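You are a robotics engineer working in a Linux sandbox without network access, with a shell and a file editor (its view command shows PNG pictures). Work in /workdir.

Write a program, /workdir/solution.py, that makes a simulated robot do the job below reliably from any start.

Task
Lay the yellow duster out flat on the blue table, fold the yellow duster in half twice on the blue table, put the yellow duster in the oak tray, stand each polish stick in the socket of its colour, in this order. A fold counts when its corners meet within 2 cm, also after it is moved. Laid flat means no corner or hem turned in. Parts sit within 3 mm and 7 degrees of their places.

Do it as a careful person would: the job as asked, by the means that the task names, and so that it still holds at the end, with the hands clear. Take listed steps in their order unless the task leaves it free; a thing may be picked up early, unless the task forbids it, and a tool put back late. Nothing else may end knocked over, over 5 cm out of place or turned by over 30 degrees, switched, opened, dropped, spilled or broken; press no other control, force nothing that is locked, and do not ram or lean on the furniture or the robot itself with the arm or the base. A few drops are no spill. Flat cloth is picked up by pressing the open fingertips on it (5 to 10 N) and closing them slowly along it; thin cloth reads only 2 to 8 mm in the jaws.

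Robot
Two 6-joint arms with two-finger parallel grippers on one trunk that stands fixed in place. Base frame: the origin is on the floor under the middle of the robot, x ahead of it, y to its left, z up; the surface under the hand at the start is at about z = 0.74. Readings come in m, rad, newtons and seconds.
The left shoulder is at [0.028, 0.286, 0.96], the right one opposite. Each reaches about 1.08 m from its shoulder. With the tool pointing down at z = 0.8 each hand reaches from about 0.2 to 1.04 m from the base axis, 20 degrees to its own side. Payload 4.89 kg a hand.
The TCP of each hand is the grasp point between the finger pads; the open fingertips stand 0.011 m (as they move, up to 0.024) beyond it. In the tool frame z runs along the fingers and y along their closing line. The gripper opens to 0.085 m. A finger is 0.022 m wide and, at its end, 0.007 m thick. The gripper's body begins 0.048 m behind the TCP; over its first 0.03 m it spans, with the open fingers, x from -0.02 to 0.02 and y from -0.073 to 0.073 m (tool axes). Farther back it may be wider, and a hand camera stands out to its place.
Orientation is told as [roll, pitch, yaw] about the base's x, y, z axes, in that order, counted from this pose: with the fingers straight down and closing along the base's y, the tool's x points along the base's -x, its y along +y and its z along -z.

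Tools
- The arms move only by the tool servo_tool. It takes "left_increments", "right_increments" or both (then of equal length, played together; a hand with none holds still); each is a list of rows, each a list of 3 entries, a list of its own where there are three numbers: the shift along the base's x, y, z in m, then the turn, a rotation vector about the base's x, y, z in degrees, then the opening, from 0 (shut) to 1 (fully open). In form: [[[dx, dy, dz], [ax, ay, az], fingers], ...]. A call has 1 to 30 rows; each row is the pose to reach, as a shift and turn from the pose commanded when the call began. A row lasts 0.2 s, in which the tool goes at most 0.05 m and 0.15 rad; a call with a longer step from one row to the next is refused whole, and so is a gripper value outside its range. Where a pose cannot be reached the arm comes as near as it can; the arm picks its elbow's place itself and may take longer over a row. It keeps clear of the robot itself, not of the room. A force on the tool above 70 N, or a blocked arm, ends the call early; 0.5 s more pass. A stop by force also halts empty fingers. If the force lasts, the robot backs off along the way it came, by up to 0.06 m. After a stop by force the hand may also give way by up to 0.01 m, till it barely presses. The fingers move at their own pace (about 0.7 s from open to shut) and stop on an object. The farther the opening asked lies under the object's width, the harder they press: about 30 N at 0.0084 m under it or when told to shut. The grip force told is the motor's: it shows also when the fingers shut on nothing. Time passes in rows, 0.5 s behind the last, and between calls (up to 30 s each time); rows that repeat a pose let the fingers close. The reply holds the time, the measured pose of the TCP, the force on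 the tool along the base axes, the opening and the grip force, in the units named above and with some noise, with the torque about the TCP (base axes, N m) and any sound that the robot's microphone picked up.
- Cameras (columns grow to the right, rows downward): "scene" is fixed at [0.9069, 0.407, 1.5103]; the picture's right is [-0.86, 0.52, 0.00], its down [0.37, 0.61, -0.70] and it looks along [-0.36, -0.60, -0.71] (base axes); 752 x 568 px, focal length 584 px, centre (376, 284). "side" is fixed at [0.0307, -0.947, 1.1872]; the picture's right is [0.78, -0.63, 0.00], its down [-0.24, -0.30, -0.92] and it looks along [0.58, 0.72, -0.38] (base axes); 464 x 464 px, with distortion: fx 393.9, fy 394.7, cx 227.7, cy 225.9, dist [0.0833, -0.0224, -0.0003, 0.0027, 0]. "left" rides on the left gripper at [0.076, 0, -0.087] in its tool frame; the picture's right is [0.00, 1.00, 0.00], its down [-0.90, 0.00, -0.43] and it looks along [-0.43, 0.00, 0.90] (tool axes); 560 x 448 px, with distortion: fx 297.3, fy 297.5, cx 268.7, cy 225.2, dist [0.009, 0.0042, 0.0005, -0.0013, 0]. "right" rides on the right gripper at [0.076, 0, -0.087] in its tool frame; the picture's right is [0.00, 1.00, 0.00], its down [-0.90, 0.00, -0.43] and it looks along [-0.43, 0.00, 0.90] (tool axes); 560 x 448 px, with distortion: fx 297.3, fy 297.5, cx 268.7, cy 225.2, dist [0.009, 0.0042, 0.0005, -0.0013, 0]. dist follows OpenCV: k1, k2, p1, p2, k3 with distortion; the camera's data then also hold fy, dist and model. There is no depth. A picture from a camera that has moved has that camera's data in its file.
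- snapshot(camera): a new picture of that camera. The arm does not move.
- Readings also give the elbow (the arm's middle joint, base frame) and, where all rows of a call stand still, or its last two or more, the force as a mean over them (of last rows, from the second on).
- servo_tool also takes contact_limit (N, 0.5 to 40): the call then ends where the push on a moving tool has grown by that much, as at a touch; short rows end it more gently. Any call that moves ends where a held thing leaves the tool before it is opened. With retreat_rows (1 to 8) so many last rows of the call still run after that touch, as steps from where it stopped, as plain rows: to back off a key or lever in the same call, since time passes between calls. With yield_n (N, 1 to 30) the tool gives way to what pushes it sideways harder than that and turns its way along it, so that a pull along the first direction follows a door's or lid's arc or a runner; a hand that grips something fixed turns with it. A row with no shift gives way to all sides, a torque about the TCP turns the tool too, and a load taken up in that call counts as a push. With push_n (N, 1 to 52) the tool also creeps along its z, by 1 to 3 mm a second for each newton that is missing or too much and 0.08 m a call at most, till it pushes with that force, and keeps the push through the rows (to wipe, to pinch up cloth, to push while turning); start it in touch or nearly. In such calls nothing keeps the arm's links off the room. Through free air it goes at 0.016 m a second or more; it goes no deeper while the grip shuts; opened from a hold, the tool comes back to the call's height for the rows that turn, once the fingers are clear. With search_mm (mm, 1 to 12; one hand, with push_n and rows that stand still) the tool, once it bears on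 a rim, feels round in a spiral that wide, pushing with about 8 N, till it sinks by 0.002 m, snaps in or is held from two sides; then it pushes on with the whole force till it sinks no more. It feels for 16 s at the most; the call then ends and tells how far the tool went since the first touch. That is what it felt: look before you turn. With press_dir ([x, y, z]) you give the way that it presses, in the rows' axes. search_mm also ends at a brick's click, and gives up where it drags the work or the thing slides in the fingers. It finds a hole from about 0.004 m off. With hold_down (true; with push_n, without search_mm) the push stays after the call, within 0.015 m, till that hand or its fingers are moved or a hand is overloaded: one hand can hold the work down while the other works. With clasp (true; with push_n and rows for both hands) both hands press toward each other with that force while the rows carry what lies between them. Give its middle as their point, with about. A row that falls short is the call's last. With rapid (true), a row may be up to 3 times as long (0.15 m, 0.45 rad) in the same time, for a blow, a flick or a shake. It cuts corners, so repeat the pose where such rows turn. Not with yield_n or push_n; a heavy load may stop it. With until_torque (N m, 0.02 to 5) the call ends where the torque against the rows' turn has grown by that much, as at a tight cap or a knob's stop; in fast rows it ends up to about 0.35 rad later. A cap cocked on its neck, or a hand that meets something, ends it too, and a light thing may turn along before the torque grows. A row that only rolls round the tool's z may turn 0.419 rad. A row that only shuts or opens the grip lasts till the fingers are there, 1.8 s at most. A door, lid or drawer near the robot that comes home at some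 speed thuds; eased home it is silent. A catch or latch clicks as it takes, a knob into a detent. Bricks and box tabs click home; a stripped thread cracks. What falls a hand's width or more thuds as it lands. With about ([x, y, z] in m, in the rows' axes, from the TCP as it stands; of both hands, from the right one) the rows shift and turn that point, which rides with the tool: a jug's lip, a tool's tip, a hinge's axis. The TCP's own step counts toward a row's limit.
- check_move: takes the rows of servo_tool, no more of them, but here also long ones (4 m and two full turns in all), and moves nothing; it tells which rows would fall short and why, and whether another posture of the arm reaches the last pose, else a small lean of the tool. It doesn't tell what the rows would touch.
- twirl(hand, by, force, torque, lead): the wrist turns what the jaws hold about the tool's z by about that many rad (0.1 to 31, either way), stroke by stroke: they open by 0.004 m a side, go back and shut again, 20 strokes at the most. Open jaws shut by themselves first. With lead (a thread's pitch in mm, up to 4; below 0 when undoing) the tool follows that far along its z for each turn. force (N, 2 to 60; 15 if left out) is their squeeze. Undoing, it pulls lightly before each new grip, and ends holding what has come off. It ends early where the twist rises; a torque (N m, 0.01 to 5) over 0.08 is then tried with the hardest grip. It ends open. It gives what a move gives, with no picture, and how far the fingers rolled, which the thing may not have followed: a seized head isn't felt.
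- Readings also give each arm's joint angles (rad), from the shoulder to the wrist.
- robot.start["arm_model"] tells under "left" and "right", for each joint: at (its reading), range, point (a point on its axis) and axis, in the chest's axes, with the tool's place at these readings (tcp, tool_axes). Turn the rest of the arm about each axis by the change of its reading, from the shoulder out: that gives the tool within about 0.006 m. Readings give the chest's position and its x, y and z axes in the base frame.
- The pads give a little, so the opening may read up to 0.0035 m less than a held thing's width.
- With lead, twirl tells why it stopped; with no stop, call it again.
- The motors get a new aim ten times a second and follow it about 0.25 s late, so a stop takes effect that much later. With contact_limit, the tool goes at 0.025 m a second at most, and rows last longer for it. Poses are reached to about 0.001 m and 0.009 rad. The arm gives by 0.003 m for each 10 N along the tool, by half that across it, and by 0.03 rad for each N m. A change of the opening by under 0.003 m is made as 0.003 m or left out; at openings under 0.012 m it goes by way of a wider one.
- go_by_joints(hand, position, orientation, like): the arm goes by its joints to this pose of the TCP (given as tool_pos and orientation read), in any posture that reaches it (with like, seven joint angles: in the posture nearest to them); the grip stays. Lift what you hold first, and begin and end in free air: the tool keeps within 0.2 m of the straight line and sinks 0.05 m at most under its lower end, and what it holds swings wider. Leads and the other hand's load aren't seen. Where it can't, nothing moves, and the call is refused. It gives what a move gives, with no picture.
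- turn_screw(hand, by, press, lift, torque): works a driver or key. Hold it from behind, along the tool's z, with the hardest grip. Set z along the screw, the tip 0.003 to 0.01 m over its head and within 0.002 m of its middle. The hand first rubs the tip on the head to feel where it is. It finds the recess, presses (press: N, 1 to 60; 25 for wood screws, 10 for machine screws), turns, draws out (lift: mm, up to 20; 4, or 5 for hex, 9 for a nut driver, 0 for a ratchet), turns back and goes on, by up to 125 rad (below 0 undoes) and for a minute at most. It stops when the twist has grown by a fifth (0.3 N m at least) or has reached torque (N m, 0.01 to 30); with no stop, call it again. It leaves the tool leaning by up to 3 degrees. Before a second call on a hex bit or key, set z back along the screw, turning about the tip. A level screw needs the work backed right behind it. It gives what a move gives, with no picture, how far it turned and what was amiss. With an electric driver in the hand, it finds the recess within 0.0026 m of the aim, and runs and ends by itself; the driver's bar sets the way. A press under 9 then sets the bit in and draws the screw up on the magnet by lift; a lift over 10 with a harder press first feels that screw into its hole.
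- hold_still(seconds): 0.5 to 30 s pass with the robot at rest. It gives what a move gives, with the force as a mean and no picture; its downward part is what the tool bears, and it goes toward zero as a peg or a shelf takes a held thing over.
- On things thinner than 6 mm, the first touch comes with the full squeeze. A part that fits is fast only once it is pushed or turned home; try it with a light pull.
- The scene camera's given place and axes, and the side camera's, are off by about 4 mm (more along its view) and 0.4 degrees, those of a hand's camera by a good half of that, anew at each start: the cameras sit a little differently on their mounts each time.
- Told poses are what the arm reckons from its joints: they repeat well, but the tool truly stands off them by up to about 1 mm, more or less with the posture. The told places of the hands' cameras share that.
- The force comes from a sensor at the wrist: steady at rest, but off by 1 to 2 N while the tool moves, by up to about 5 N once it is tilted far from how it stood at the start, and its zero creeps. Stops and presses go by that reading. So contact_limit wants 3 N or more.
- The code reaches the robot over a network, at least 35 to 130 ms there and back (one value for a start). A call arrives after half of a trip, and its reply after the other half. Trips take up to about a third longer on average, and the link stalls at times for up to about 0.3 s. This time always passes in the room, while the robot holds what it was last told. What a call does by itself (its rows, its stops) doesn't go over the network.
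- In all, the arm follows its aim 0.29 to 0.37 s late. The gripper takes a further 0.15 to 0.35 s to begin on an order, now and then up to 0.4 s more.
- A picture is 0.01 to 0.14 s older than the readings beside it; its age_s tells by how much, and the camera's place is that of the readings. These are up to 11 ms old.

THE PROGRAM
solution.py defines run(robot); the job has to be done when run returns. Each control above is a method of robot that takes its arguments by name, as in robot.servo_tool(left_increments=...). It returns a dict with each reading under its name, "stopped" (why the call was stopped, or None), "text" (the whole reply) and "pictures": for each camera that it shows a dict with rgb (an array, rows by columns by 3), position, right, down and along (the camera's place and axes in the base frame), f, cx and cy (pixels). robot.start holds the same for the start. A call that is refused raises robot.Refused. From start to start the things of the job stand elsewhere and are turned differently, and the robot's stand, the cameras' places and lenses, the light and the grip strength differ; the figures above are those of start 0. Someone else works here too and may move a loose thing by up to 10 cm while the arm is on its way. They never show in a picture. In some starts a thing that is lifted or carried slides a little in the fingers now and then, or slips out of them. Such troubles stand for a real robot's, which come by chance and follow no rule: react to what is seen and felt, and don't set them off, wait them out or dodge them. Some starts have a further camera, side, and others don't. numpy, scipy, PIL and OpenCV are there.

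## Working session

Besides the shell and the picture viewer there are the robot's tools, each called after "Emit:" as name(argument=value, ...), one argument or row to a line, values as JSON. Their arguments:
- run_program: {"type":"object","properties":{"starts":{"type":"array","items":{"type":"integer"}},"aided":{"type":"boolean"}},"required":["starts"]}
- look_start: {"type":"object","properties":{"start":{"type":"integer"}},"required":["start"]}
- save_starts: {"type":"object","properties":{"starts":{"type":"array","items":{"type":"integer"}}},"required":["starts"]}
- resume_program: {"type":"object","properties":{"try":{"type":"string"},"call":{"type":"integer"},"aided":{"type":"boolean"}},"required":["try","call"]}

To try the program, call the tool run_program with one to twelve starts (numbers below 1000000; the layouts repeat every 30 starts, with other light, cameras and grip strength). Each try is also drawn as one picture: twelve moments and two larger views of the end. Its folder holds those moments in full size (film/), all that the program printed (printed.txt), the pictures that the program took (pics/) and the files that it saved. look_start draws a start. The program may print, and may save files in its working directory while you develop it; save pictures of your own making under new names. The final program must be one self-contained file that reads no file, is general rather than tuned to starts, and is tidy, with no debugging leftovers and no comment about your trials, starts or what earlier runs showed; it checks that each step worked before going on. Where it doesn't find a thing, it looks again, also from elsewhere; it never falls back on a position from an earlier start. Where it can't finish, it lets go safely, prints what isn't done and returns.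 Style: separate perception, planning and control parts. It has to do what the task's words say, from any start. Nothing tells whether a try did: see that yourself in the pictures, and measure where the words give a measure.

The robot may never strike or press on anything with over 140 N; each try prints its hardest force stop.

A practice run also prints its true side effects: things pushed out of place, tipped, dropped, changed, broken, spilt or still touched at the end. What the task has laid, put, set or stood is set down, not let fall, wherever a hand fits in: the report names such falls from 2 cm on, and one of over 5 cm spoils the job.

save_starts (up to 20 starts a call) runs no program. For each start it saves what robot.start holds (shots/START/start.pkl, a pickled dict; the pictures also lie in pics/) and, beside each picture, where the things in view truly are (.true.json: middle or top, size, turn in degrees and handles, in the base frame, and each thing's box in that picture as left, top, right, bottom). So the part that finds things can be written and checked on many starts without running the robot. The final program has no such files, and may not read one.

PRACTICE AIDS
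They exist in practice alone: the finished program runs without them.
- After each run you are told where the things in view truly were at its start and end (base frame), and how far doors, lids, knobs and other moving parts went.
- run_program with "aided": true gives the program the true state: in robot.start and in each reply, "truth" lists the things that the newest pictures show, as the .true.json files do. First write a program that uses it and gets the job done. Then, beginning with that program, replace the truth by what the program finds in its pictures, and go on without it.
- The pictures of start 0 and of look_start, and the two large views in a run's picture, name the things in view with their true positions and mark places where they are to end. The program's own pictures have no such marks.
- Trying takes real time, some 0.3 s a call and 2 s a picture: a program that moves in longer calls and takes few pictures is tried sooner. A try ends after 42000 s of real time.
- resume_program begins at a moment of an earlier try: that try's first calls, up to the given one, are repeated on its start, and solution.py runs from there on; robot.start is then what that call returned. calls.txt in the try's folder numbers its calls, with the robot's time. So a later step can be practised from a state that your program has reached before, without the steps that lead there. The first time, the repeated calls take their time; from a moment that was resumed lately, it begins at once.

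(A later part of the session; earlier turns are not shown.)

```bash
cd /workdir && ls && wc -l src/*.py dev/*.py && cat src/a_head.py src/b_percep.py
```

```text
dev
pics
runs
shots
solution.py
src
src_v2
src_v3
start0
v
   117 src/a_head.py
   423 src/b_percep.py
   550 src/c_plan.py
   216 src/d_control.py
   514 src/e_job.py
    58 src/z_dev.py
     9 dev/build.py
    26 dev/colstat.py
    11 dev/crop.py
    20 dev/e1.py
    23 dev/e10.py
    15 dev/e11.py
     6 dev/e12.py
    12 dev/e13.py
    14 dev/e14.py
    18 dev/e15.py
    16 dev/e16.py
    20 dev/e2.py
    22 dev/e3.py
    24 dev/e4.py
    17 dev/e5.py
    29 dev/e6.py
    16 dev/e7.py
    21 dev/e8.py
    13 dev/e9.py
     5 dev/ed.py
     5 dev/entry.py
     5 dev/entry_cloth.py
     1 dev/entry_full.py
     7 dev/hc.py
     7 dev/hs.py
   284 dev/lib0.py
    13 dev/lst.py
     7 dev/masks.py
    17 dev/mont.py
    20 dev/seq.py
    19 dev/t10.py
    11 dev/t11.py
    33 dev/t12.py
     9 dev/t13.py
    17 dev/t14.py
    18 dev/t15.py
    21 dev/t16.py
    12 dev/t17.py
    17 dev/t18.py
    10 dev/t19.py
    12 dev/t2.py
     8 dev/t3.py
     9 dev/t4.py
    15 dev/t5.py
    25 dev/t6.py
    26 dev/t7.py
     8 dev/t8.py
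    21 dev/t9.py
    29 dev/tp.py
    56 dev/x0.py
   109 dev/xp.py
  3066 total
"""Lay out and fold a duster, put it in its tray, and stand four polish sticks in their sockets.

Perception turns pictures into places and outlines on the table, planning chooses holds and paths,
control moves the arms, and Job takes the steps in their order and checks each one.
All lengths are in metres, all places in the base frame.
"""
from collections import namedtuple
from itertools import permutations, product

import cv2
import numpy as np
from scipy.optimize import minimize
from scipy.spatial.transform import Rotation

# The things of the job
TABLE_Z = 0.74
CLOTH_SIDE = 0.295
TRAY_SIDE, TRAY_HEIGHT, TRAY_FLOOR = 0.22, 0.028, 0.005
STICK_RADIUS, STICK_LENGTH = 0.013, 0.06
SOCKET_RADIUS, SOCKET_PITCH, SOCKET_FLOOR, SOCKET_TOP = 0.0195, 0.048, 0.008, 0.028
COLOURS = ("red", "white", "green", "blue")

# The robot
HANDS = ("left", "right")
SIDE = {"left": 1, "right": -1}
SHOULDER = {"left": np.array([0.06, 0.42, 0.96]), "right": np.array([0.06, -0.42, 0.96])}
UPPER_ARM, FOREARM, WRIST_OFFSET, WRIST_LINK, TOOL_LENGTH, WRIST_RANGE = 0.425, 0.392, 0.134, 0.1, 0.242, 2.9
FULL_OPENING, FINGER_THICKNESS, SHUT_TIPS = 0.085, 0.007, 0.024
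CAMERA_PLACE = np.array([0.076, 0.0, -0.087])
CLEAR_SIGHT = np.array([-0.174, 0.0, 0.985])        # middle of what a hand camera sees past the fingers
TOOL_DOWN = np.diag([-1.0, 1.0, -1.0])
UP = np.array([0.0, 0.0, 1.0])
AHEAD, LEFTWARD = np.eye(2)


class Trouble(Exception):
    """A step cannot be finished."""


# ---------------------------------------------------------------------------------------------
# Geometry
# ---------------------------------------------------------------------------------------------

def norm(v):
    return np.linalg.norm(v, axis=-1)


def unit(v):
    return np.asarray(v, float) / np.maximum(norm(v), 1e-9)[..., None]


def across(v):
    """The plane vector v turned left by a right angle."""
    return np.array([-v[1], v[0]])


def heading(v):
    return np.arctan2(v[1], v[0])


def toward(angle):
    return np.array([np.cos(angle), np.sin(angle)])


def wrap(angle, period=2 * np.pi):
    return (angle + period / 2) % period - period / 2


def flat(v):
    return np.array([v[0], v[1], 0.0])


def above(place, height):
    """The point that lies this high over a place on the table."""
    return np.array([place[0], place[1], TABLE_Z + height])


def turn(axis, angle):
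    return Rotation.from_rotvec(unit(axis) * angle).as_matrix()


def turned(v, angle):
    """The plane vector v turned left by an angle."""
    return v * np.cos(angle) + across(v) * np.sin(angle)


def box(centre, along, length, width):
    """Corners of a rectangle, counter-clockwise."""
    a, b = along * length / 2, across(along) * width / 2
    return np.array([centre - a - b, centre + a - b, centre + a + b, centre - a + b])


def depth_in(polygon, place):
    """Distance of a place from the polygon's border: positive inside, negative outside."""
    return cv2.pointPolygonTest(np.float32(polygon * 1e3), (float(place[0] * 1e3), float(place[1] * 1e3)), True) / 1e3


def area_of(polygon):
    return cv2.contourArea(np.float32(polygon))


def gap_to_segment(points, a, b):
    share = np.clip((points - a) @ (b - a) / max((b - a) @ (b - a), 1e-12), 0, 1)
    return norm(points - a - np.multiply.outer(share, b - a))


def fit_line(points):
    """A point on the best line through the points, and its direction from the first to the last."""
    middle = points.mean(0)
    direction = np.linalg.svd(points - middle, full_matrices=False)[2][0]
    return middle, direction if direction @ (points[-1] - points[0]) >= 0 else -direction


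def crossing(line, other):
    (p, u), (q, v) = line, other
    return p + u * np.linalg.lstsq(np.c_[u, -v], q - p, rcond=None)[0][0]


# ---------------------------------------------------------------------------------------------
# Perception
# ---------------------------------------------------------------------------------------------

Stick = namedtuple("Stick", "place axis fit")                   # axis is None while it stands upright
Socket = namedtuple("Socket", "place fit filled")
Tip = namedtuple("Tip", "index place angle sides bluntness merit")


class Tray(namedtuple("Tray", "place along")):
    def border(self, margin=0.0):
        return box(self.place, self.along, TRAY_SIDE + 2 * margin, TRAY_SIDE + 2 * margin)


class Stand(namedtuple("Stand", "place along sockets")):
    def border(self, margin=0.0):
        return box(self.place, self.along, 4 * SOCKET_PITCH + 2 * margin, SOCKET_PITCH + 2 * margin)

    def moved_to(self, colour, place):
        """The stand shifted so that the socket of this colour is at the place."""
        shift = place - self.sockets[colour]
        return Stand(self.place + shift, self.along, {name: socket + shift for name, socket in self.sockets.items()})


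class Grid:
    """A square raster on the table; rows run along x and columns along y."""

    def __init__(self, centre, half, step):
        self.start, self.step = np.asarray(centre, float) - half, step
        ticks = np.arange(round(2 * half / step)) * step
        self.places = np.stack(np.meshgrid(ticks, ticks, indexing="ij"), -1) + self.start

    def fill(self, polygon):
        mask = np.zeros(self.places.shape[:2], np.uint8)
        cv2.fillPoly(mask, [np.int32(np.round((polygon - self.start) / self.step))[:, ::-1].copy()], 1)
        return mask > 0

    def borders(self, mask):
        """Outlines of the mask's patches, the largest first."""
        found = cv2.findContours(np.uint8(mask), cv2.RETR_EXTERNAL, cv2.CHAIN_APPROX_NONE)[0]
        return [c[:, 0, ::-1] * self.step + self.start for c in sorted(found, key=cv2.contourArea, reverse=True)]


def disc(radius):
    return cv2.getStructuringElement(cv2.MORPH_ELLIPSE, (2 * radius + 1, 2 * radius + 1))


def opened(mask, radius):
    return cv2.morphologyEx(np.uint8(mask), cv2.MORPH_OPEN, disc(radius)) > 0


def closed(mask, radius):
    return cv2.morphologyEx(np.uint8(mask), cv2.MORPH_CLOSE, disc(radius)) > 0


def grown(mask, radius):
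    return cv2.dilate(np.uint8(mask), disc(radius)) > 0


class View:
    """One picture, its camera model and its colour masks.

    offset corrects the camera's told place along the picture's right and down;
    fingers says that it is a hand camera, whose lower corners show the gripper.
    """

    def __init__(self, picture, offset=(0.0, 0.0), fingers=False):
        u, _, vt = np.linalg.svd(np.array([picture["right"], picture["down"], picture["along"]], float))
        self.axes = u @ vt
        self.origin = np.array(picture["position"], float) + np.array(offset) @ self.axes[:2]
        f, cx, cy = picture["f"], picture["cx"], picture["cy"]
        self.matrix = np.array([[f, 0, cx], [0, picture.get("fy", f), cy], [0, 0, 1]], float)
        self.distortion = np.array(picture.get("dist", np.zeros(5)), float)
        rows, columns = np.indices(picture["rgb"].shape[:2])
        gripper = ((rows > cy + 0.11 * f) & (abs(columns - cx) > 0.27 * f)) | (rows > cy + 0.6 * f)
        self.clear = np.pad(~(gripper & fingers)[2:-2, 2:-2], 2)
        rgb = cv2.GaussianBlur(np.float32(picture["rgb"]), (0, 0), 0.8) + 4
        self.pallor = rgb.min(-1)
        self.shade = np.log(np.float32(picture["rgb"][..., :2]).sum(-1) + 8)
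        self.masks = {colour: mask & self.clear for colour, mask in self.sort_colours(rgb).items()}

    @staticmethod
    def sort_colours(rgb):
        """Masks by colour; pale ones are judged against the table's own blue, which carries the colour cast."""
        r, g, b = np.moveaxis(rgb, -1, 0)
        table = (b > 1.06 * r) & (b > g) & (b > 45)
        usual = np.median(rgb[table], 0) if table.sum() > 500 else np.array([115.0, 128.0, 147.0])
        warmth = np.log(r / b * usual[2] / usual[0])
        blueness = np.where(table, b + g - 2 * r, usual[2] + usual[1] - 2 * usual[0])
        small = cv2.resize(np.uint8(np.clip(blueness, 0, 255)), None, fx=0.25, fy=0.25, interpolation=cv2.INTER_AREA)
        nearby = cv2.resize(cv2.medianBlur(small, 41), r.shape[::-1])
        red = (r > 1.28 * g) & (g - b < 0.3 * (r - b)) & (r > 45)
        green = (g > 1.08 * r) & (g > 1.15 * b) & (g > 25)
        warm = (warmth > 0.56) & (r > 40) & ~red & ~green
        return {"table": table, "red": red, "green": green, "warm": warm,
                "blue": table & (blueness - nearby > 32) & (g * usual[0] > 1.05 * r * usual[1]),
                "white": (warmth > 0.17) & ~warm & (r > 0.95 * b) & (r < 1.2 * g) & (g > 0.68 * usual[1]) & ~green,
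                "yellow": warm & (g > 0.72 * r) & (g - b > 0.72 * (r - b)) & (b < 0.62 * g)}

    def project(self, points):
        c = (np.asarray(points, float) - self.origin) @ self.axes.T
        x, y = (c[..., i] / np.maximum(c[..., 2], 1e-3) for i in (0, 1))
        k1, k2, p1, p2, k3 = self.distortion
        rr = np.minimum(x * x + y * y, 2.5)
        gain = 1 + rr * (k1 + rr * (k2 + rr * k3))
        bent = np.stack([x * gain + 2 * p1 * x * y + p2 * (rr + 2 * x * x),
                         y * gain + 2 * p2 * x * y + p1 * (rr + 2 * y * y)], -1)
        return bent * np.diag(self.matrix)[:2] + self.matrix[:2, 2]

    def place_of(self, pixel, height):
        """Where the pixel's ray is this high over the table."""
        x, y = cv2.undistortPoints(np.float64(pixel).reshape(1, 1, 2), self.matrix, self.distortion).ravel()
        ray = np.array([x, y, 1]) @ self.axes
        return (self.origin + ray * (TABLE_Z + height - self.origin[2]) / min(ray[2], -1e-3))[:2]

    def slant(self, place):
        """How far the line of sight to a place runs sideways for each metre that it falls."""
        return (place - self.origin[:2]) / (self.origin[2] - TABLE_Z)

    def on_grid(self, image, grid, height):
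        """An image of this view laid onto the grid, for things at this height."""
        points = np.dstack([grid.places, np.full(grid.places.shape[:2], TABLE_Z + height)])
        pixels = np.float32(np.clip(self.project(points), -10, 5000))
        return cv2.remap(np.float32(image), pixels[..., 0], pixels[..., 1], cv2.INTER_LINEAR)

    def from_above(self, mask, grid, height=0.0):
        return self.on_grid(mask, grid, height) > 0.5

    def silhouette(self, points):
        """The mask of the pixels that a convex body covers."""
        hull = cv2.convexHull(np.int32(np.clip(np.round(self.project(points)), -5000, 5000)))
        return cv2.fillConvexPoly(np.zeros(self.clear.shape, np.uint8), hull, 1) > 0


def camera_offset(views, places):
    """The error of a hand camera's place, from where two of its views put the same thing."""
    shifts = [view.axes[:2, :2] + np.outer(view.axes[:2, 2], view.slant(place)) for view, place in zip(views, places)]
    return np.linalg.solve((shifts[0] - shifts[1]).T, places[1] - places[0])


# Table, tray, stand and sticks

def find_table(views):
    """The rectangle of the blue top, as far as the views show it."""
    grid = Grid((0.8, 0.0), 1.2, 0.005)
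    borders = grid.borders(np.any([opened(view.from_above(view.masks["table"], grid), 5) for view in views], 0))
    if not borders or area_of(borders[0]) < 0.05:
        return None
    top, limits = grid.fill(borders[0]), []
    for lines in (top.T, top):
        lines = lines[lines.sum(1) > 20]
        limits.append((np.percentile(lines.argmax(1), 15), len(top) - 1 - np.percentile(lines[:, ::-1].argmax(1), 15)))
    low, high = np.array(limits).T * grid.step + grid.start
    return box((low + high) / 2, AHEAD, *(high - low))


def find_tray(view, table):
    """The wooden square on the table, or None if the view does not show all of it."""
    grid = Grid(table.mean(0), 0.7, 0.002)
    warm, pale, yellow = (view.from_above(view.masks[name], grid, TRAY_HEIGHT) & grid.fill(table)
                          for name in ("warm", "white", "yellow"))
    for wood in (warm, warm | opened(pale, 4)):         # in strong light parts of it are nearly white
        for patch in filter(lambda border: area_of(border) > 0.04, grid.borders(closed(wood, 1))):
            for border in grid.borders(opened(grid.fill(patch), 18)):
                centre, size, angle = cv2.minAreaRect(np.float32(border))
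                square = max(abs(np.array(size) - TRAY_SIDE)) < 0.018 and area_of(border) > 0.88 * size[0] * size[1]
                if square and yellow[grid.fill(border)].mean() < 0.7:
                    return Tray(np.array(centre, float), toward(wrap(np.radians(angle), np.pi / 2)))
    return None


RIM = np.array([toward(angle) for angle in np.arange(20) * np.pi / 10])


def upright_cylinder(place, radius, low, high):
    return np.array([above(place + radius * spoke, height) for height in (low, high) for spoke in RIM])


def standing_stick(place, floor=0.0):
    return upright_cylinder(place, STICK_RADIUS, floor, floor + STICK_LENGTH)


def socket_ring(place, margin=0.0):
    return upright_cylinder(place, SOCKET_RADIUS + margin, SOCKET_FLOOR, SOCKET_TOP)


def filled_socket(place):
    return np.vstack([socket_ring(place), standing_stick(place, SOCKET_FLOOR)])


def lying_stick(pose):
    """pose holds the place of its middle and the heading of its axis, as an arc at its end."""
    axis = toward(pose[2] / STICK_LENGTH)
    return np.array([above(pose[:2] + axis * end + across(axis) * STICK_RADIUS * x, STICK_RADIUS * (1 + y))
                     for end in (-STICK_LENGTH / 2, STICK_LENGTH / 2) for x, y in RIM])


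def overlap(view, patch, points):
    """Shared over joint area of a convex patch of pixels and the outline of a convex body."""
    body = cv2.convexHull(np.float32(view.project(points)))
    shared = cv2.intersectConvexConvex(patch, body)[0]
    return shared / (cv2.contourArea(patch) + cv2.contourArea(body) - shared)


def fit_body(view, patch, shape, guess):
    """The parameters with which a shape covers the patch best, and how well it does."""
    simplex = np.vstack([guess, guess + 0.004 * np.eye(len(guess))])
    best = minimize(lambda p: -overlap(view, patch, shape(p)), guess, method="Nelder-Mead",
                    options={"initial_simplex": simplex, "xatol": 2e-4, "fatol": 2e-3, "maxfev": 80})
    return best.x, -best.fun


def stands_out(view, patch):
    """Whether a patch is clearly paler than what is round it."""
    inside = cv2.fillConvexPoly(np.zeros(view.clear.shape, np.uint8), np.int32(patch), 1) > 0
    return np.percentile(view.pallor[inside], 85) > 1.2 * np.median(view.pallor[grown(inside, 6) & ~grown(inside, 2)])


def colour_patches(view, colour, table, within=True):
    """Convex patches of a colour that are wholly in view, over the table, and of a stick's or socket's size."""
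    cut_off = grown(~view.clear, 1)
    masks = [opened(view.masks[colour] & within, 1 + (colour == "white"))]
    if colour == "white" and masks[0].any():            # glare can make grey things pale, but less so than white ones
        masks += [opened(masks[0] & (view.shade > level), 1) for level in np.log([200, 260, 320, 380, 440])]
    for border in (b for mask in masks for b in cv2.findContours(np.uint8(mask), cv2.RETR_EXTERNAL, cv2.CHAIN_APPROX_NONE)[0]):
        patch = cv2.convexHull(np.float32(border))
        moments = cv2.moments(patch)
        if moments["m00"] < 40 or cut_off[border[:, 0, 1], border[:, 0, 0]].any():
            continue
        middle = np.array([moments["m10"], moments["m01"]]) / moments["m00"]
        place = view.place_of(middle, 0.03)
        size = moments["m00"] * (norm(above(place, 0.03) - view.origin) / view.matrix[0, 0]) ** 2
        if depth_in(table, place) > -0.01 and 3e-4 < size < 5e-3 and (colour != "white" or stands_out(view, patch)):
            yield patch, middle


def shows_stick_top(view, colour, place):
    """Whether the top of a stick is seen over the socket at this place, about as light as the socket's rim."""
    grid = Grid(place, 0.022, 0.001)
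    radii, height = norm(grid.places - place), SOCKET_FLOOR + STICK_LENGTH
    rim = np.median(view.on_grid(view.shade, grid, SOCKET_TOP)[abs(radii - SOCKET_RADIUS + 0.0025) < 0.001])
    top = view.from_above(view.masks[colour], grid, height) & (view.on_grid(view.shade, grid, height) > rim - 0.25)
    return top[radii < 0.75 * STICK_RADIUS].mean() > 0.85


def socket_candidates(view, colour, table):
    found = []
    for patch, middle in colour_patches(view, colour, table):
        place, fit = fit_body(view, patch, filled_socket, view.place_of(middle, 0.03))
        if fit > 0.8 and shows_stick_top(view, colour, place):
            found.append(Socket(place, fit, True))
        else:
            found.append(Socket(*fit_body(view, patch, socket_ring, view.place_of(middle, 0.018)), False))
    return [socket for socket in found if socket.fit > 0.65]


def find_socket(view, colour, table):
    """The socket of this colour, empty or with its stick; or None."""
    good = [socket for socket in socket_candidates(view, colour, table) if socket.fit > 0.8]
    return max(good, key=lambda socket: socket.fit, default=None)


def find_stand(view, table):
    """The row of four empty sockets; a single unclear one is told from the other three if it lies between them."""
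    slots = (np.arange(4) - 1.5) * SOCKET_PITCH
    found = {colour: socket_candidates(view, colour, table) for colour in COLOURS}
    best, best_score = None, 2.0
    for first, last in permutations(COLOURS, 2):
        for a, b in product(found[first], found[last]):
            if abs(norm(b.place - a.place) - 3 * SOCKET_PITCH) > 0.01:
                continue
            for inner in permutations(set(COLOURS) - {first, last}):
                order, along = (first, *inner, last), unit(b.place - a.place)
                expected = (a.place + b.place) / 2 + np.outer(slots, along)
                near = [[s for s in found[colour] if norm(s.place - place) < 0.008] for colour, place in zip(order, expected)]
                seen = [(slot, max(sockets, key=lambda s: s.fit)) for slot, sockets in zip(slots, near) if sockets]
                score = sum(socket.fit for _, socket in seen)
                if score > best_score:
                    middle = np.average([socket.place - slot * along for slot, socket in seen], 0,
                                        [socket.fit ** 8 for _, socket in seen])
                    best, best_score = Stand(middle, along, dict(zip(order, middle + np.outer(slots, along)))), score
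    return best


def find_stick(view, colour, table, stand):
    """The stick of this colour, upright or lying, anywhere but on the stand; None if it is not seen well.

    From a slant the two ways of lying look much alike, and upright is preferred the more.
    """
    found = []
    for patch, middle in colour_patches(view, colour, table, ~view.silhouette(socket_ring(stand.sockets[colour], 0.004))):
        place, fit = fit_body(view, patch, standing_stick, view.place_of(middle, STICK_LENGTH / 2))
        level = np.array([view.place_of(pixel, STICK_RADIUS) for pixel in patch[:, 0]])
        guess = np.r_[view.place_of(middle, STICK_RADIUS), heading(fit_line(level)[1]) * STICK_LENGTH]
        pose, lying_fit = fit_body(view, patch, lying_stick, guess)
        if lying_fit > fit + 0.05 + 0.15 * norm(view.slant(place)):
            found.append(Stick(pose[:2], toward(pose[2] / STICK_LENGTH), lying_fit))
        else:
            found.append(Stick(place, None, fit))
    good = [stick for stick in found if stick.fit > 0.72 and depth_in(stand.border(), stick.place) < 0]
    return max(good, key=lambda stick: stick.fit, default=None)


# The duster

class Outline:
    """The duster's outline on the table, counter-clockwise in even steps."""

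    STEP = 0.002

    def __init__(self, border, view, height):
        if cv2.contourArea(np.float32(border), True) < 0:
            border = border[::-1]
        border = sum(np.roll(border, k, 0) for k in range(-2, 3)) / 5
        ring = np.vstack([border, border[:1]])
        run = np.r_[0, np.cumsum(norm(np.diff(ring, axis=0)))]
        self.points = np.stack([np.interp(np.arange(0, run[-1], self.STEP), run, ring[:, i]) for i in (0, 1)], 1)
        self.area = area_of(self.points)
        self.cover = self.area / CLOTH_SIDE ** 2
        centre, size, angle = cv2.minAreaRect(np.float32(self.points))
        self.place = np.array(centre, float)
        self.length, self.width = max(size), min(size)
        self.along = toward(np.radians(angle) + (size[0] < size[1]) * np.pi / 2)
        self.grid = Grid(self.place, 0.3, 0.001)
        inside = self.grid.fill(self.points)
        self.whole = view.from_above(view.clear, self.grid, height)[grown(inside, 4)].all()
        self.depths = cv2.distanceTransform(np.uint8(inside), cv2.DIST_L2, 5) * self.grid.step
        self.inner = self.depths > 0.004
        shade, weight = view.on_grid(view.shade, self.grid, height), np.float32(self.inner)
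        fine, coarse = (cv2.GaussianBlur(shade * weight, (0, 0), blur) / (cv2.GaussianBlur(weight, (0, 0), blur) + 1e-4)
                        for blur in (1.5, 6))
        self.wrinkles = abs(fine - coarse)
        self.tips = self.find_tips()

    def depth(self, places):
        """How far these places lie inside the outline."""
        cells = np.clip(np.int32(np.round((places - self.grid.start) / self.grid.step)), 0, len(self.depths) - 1)
        return self.depths[cells[..., 0], cells[..., 1]]

    def roughness(self, a, b, reach):
        """How wrinkled the cloth looks near the line from a to b; smooth cloth gives less than 1."""
        near = gap_to_segment(self.grid.places[self.inner][::7], a, b) < reach
        return self.wrinkles[self.inner][::7][near].mean() / 0.013 if near.any() else 3.0

    def stretch(self, first, last):
        """The points from one index on to another."""
        return self.points[(first + np.arange((last - first) % len(self.points) + 1)) % len(self.points)]

    def tip_at(self, index):
        """The bend of the outline at an index; merit tells how much it looks like one of the duster's own corners."""
        ahead = fit_line(self.stretch(index + 3, index + 14))
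        behind = fit_line(self.stretch(index - 14, index - 3)[::-1])
        angle = (heading(behind[1]) - heading(ahead[1])) % (2 * np.pi)
        bluntness = norm(self.points - crossing(ahead, behind)).min()
        place = self.points[index]
        doubt = self.roughness(place, place, 0.06) * np.exp(2 * abs(angle - np.pi / 2)) * (1 + (bluntness / 0.006) ** 2)
        return Tip(index, place, angle, (ahead[1], behind[1]), bluntness, 1 / (1 + 0.7 * doubt))

    def find_tips(self):
        onward, before = np.roll(self.points, -7, 0) - self.points, self.points - np.roll(self.points, 7, 0)
        bend = wrap(heading(onward.T) - heading(before.T))
        peak = np.all([bend >= np.roll(bend, k) for k in range(-9, 10)], 0)
        return [self.tip_at(index) for index in np.flatnonzero(peak & (bend > 0.45))]

    def bow(self, first, last):
        """How far the outline between two indices leaves the straight line."""
        points = self.stretch(first, last)
        return gap_to_segment(points, points[0], points[-1]).max()

    def hem_end(self, tip, sense):
        """Where the straight hem ends that leaves a tip counter-clockwise (sense 1) or clockwise (-1)."""
        steps = 10
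        while steps * self.STEP < CLOTH_SIDE and self.bow(*(tip.index, tip.index + sense * steps)[::sense]) < 0.008:
            steps += 2
        return self.tip_at((tip.index + sense * (steps - 4)) % len(self.points))

    def corners(self):
        """The bends that stand out farthest toward the corners of the bounding rectangle, counter-clockwise."""
        diagonals = [toward(heading(self.along) + np.pi / 4 + k * np.pi / 2) for k in range(4)]
        return [self.tip_at(int(np.argmax(self.points @ diagonal))) for diagonal in diagonals]

    def frame(self):
        """The corners, counter-clockwise, in which the straight lines along the four sides cross."""
        ends = [corner.index for corner in self.corners()]
        sides = [self.stretch(first, last) for first, last in zip(ends, np.roll(ends, -1))]
        lines = [fit_line(side[len(side) // 8:len(side) - len(side) // 8]) for side in sides]
        return np.array([crossing(lines[k - 1], lines[k]) for k in range(4)])

    def edge_point(self, place, outward):
        """Where the line from a place inside the outline leaves it."""
        offsets = self.points - place
        return place + outward * (offsets[abs(offsets @ across(outward)) < 0.012] @ outward).max()


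def find_cloth(view, table, tray, height=0.003):
    """The outline of the largest yellow patch; off the wood its pale and shaded parts count too."""
    coarse = Grid(table.mean(0), 0.75, 0.005)
    patches = coarse.borders(opened(view.from_above(view.masks["yellow"], coarse, height), 1))
    patches = [p for p in patches if area_of(p) > 0.003 and depth_in(table, p.mean(0)) > -0.05]
    if not patches:
        return None
    grid = Grid(patches[0].mean(0), 0.33, 0.001)
    yellow = closed(opened(view.from_above(view.masks["yellow"], grid, height), 2), 4)
    off_wood = grid.fill(table - 0.008 * np.sign(table - table.mean(0))) & ~grid.fill(tray.border(0.02))
    cloth = opened(yellow | (view.from_above(view.masks["warm"], grid, height) & off_wood), 1)
    border = max(grid.borders(cloth), key=lambda b: (grid.fill(b) & yellow).sum())
    return Outline(border, view, height)


def lies_flat(outline):
    """Whether the outline is the full square, with no hem and no corner turned in."""
    frame = outline.frame()
    sides, diagonals = norm(frame - np.roll(frame, 1, 0)), norm(frame[:2] - frame[2:])
    return (outline.cover > 0.94 and sides.min() > CLOTH_SIDE - 0.012 and abs(diagonals[0] - diagonals[1]) < 0.012
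            and all(norm(outline.points - corner).min() < 0.0105 for corner in frame))


def is_folded(outline, times):
    """Whether the outline is that of the duster folded in half so many times, its layers edge on edge."""
    length, width = CLOTH_SIDE / times, CLOTH_SIDE / 2
    return (-0.012 < outline.length - length < 0.0095 and -0.007 < outline.width - width < 0.008
            and outline.area > 0.943 * outline.length * outline.width)
```

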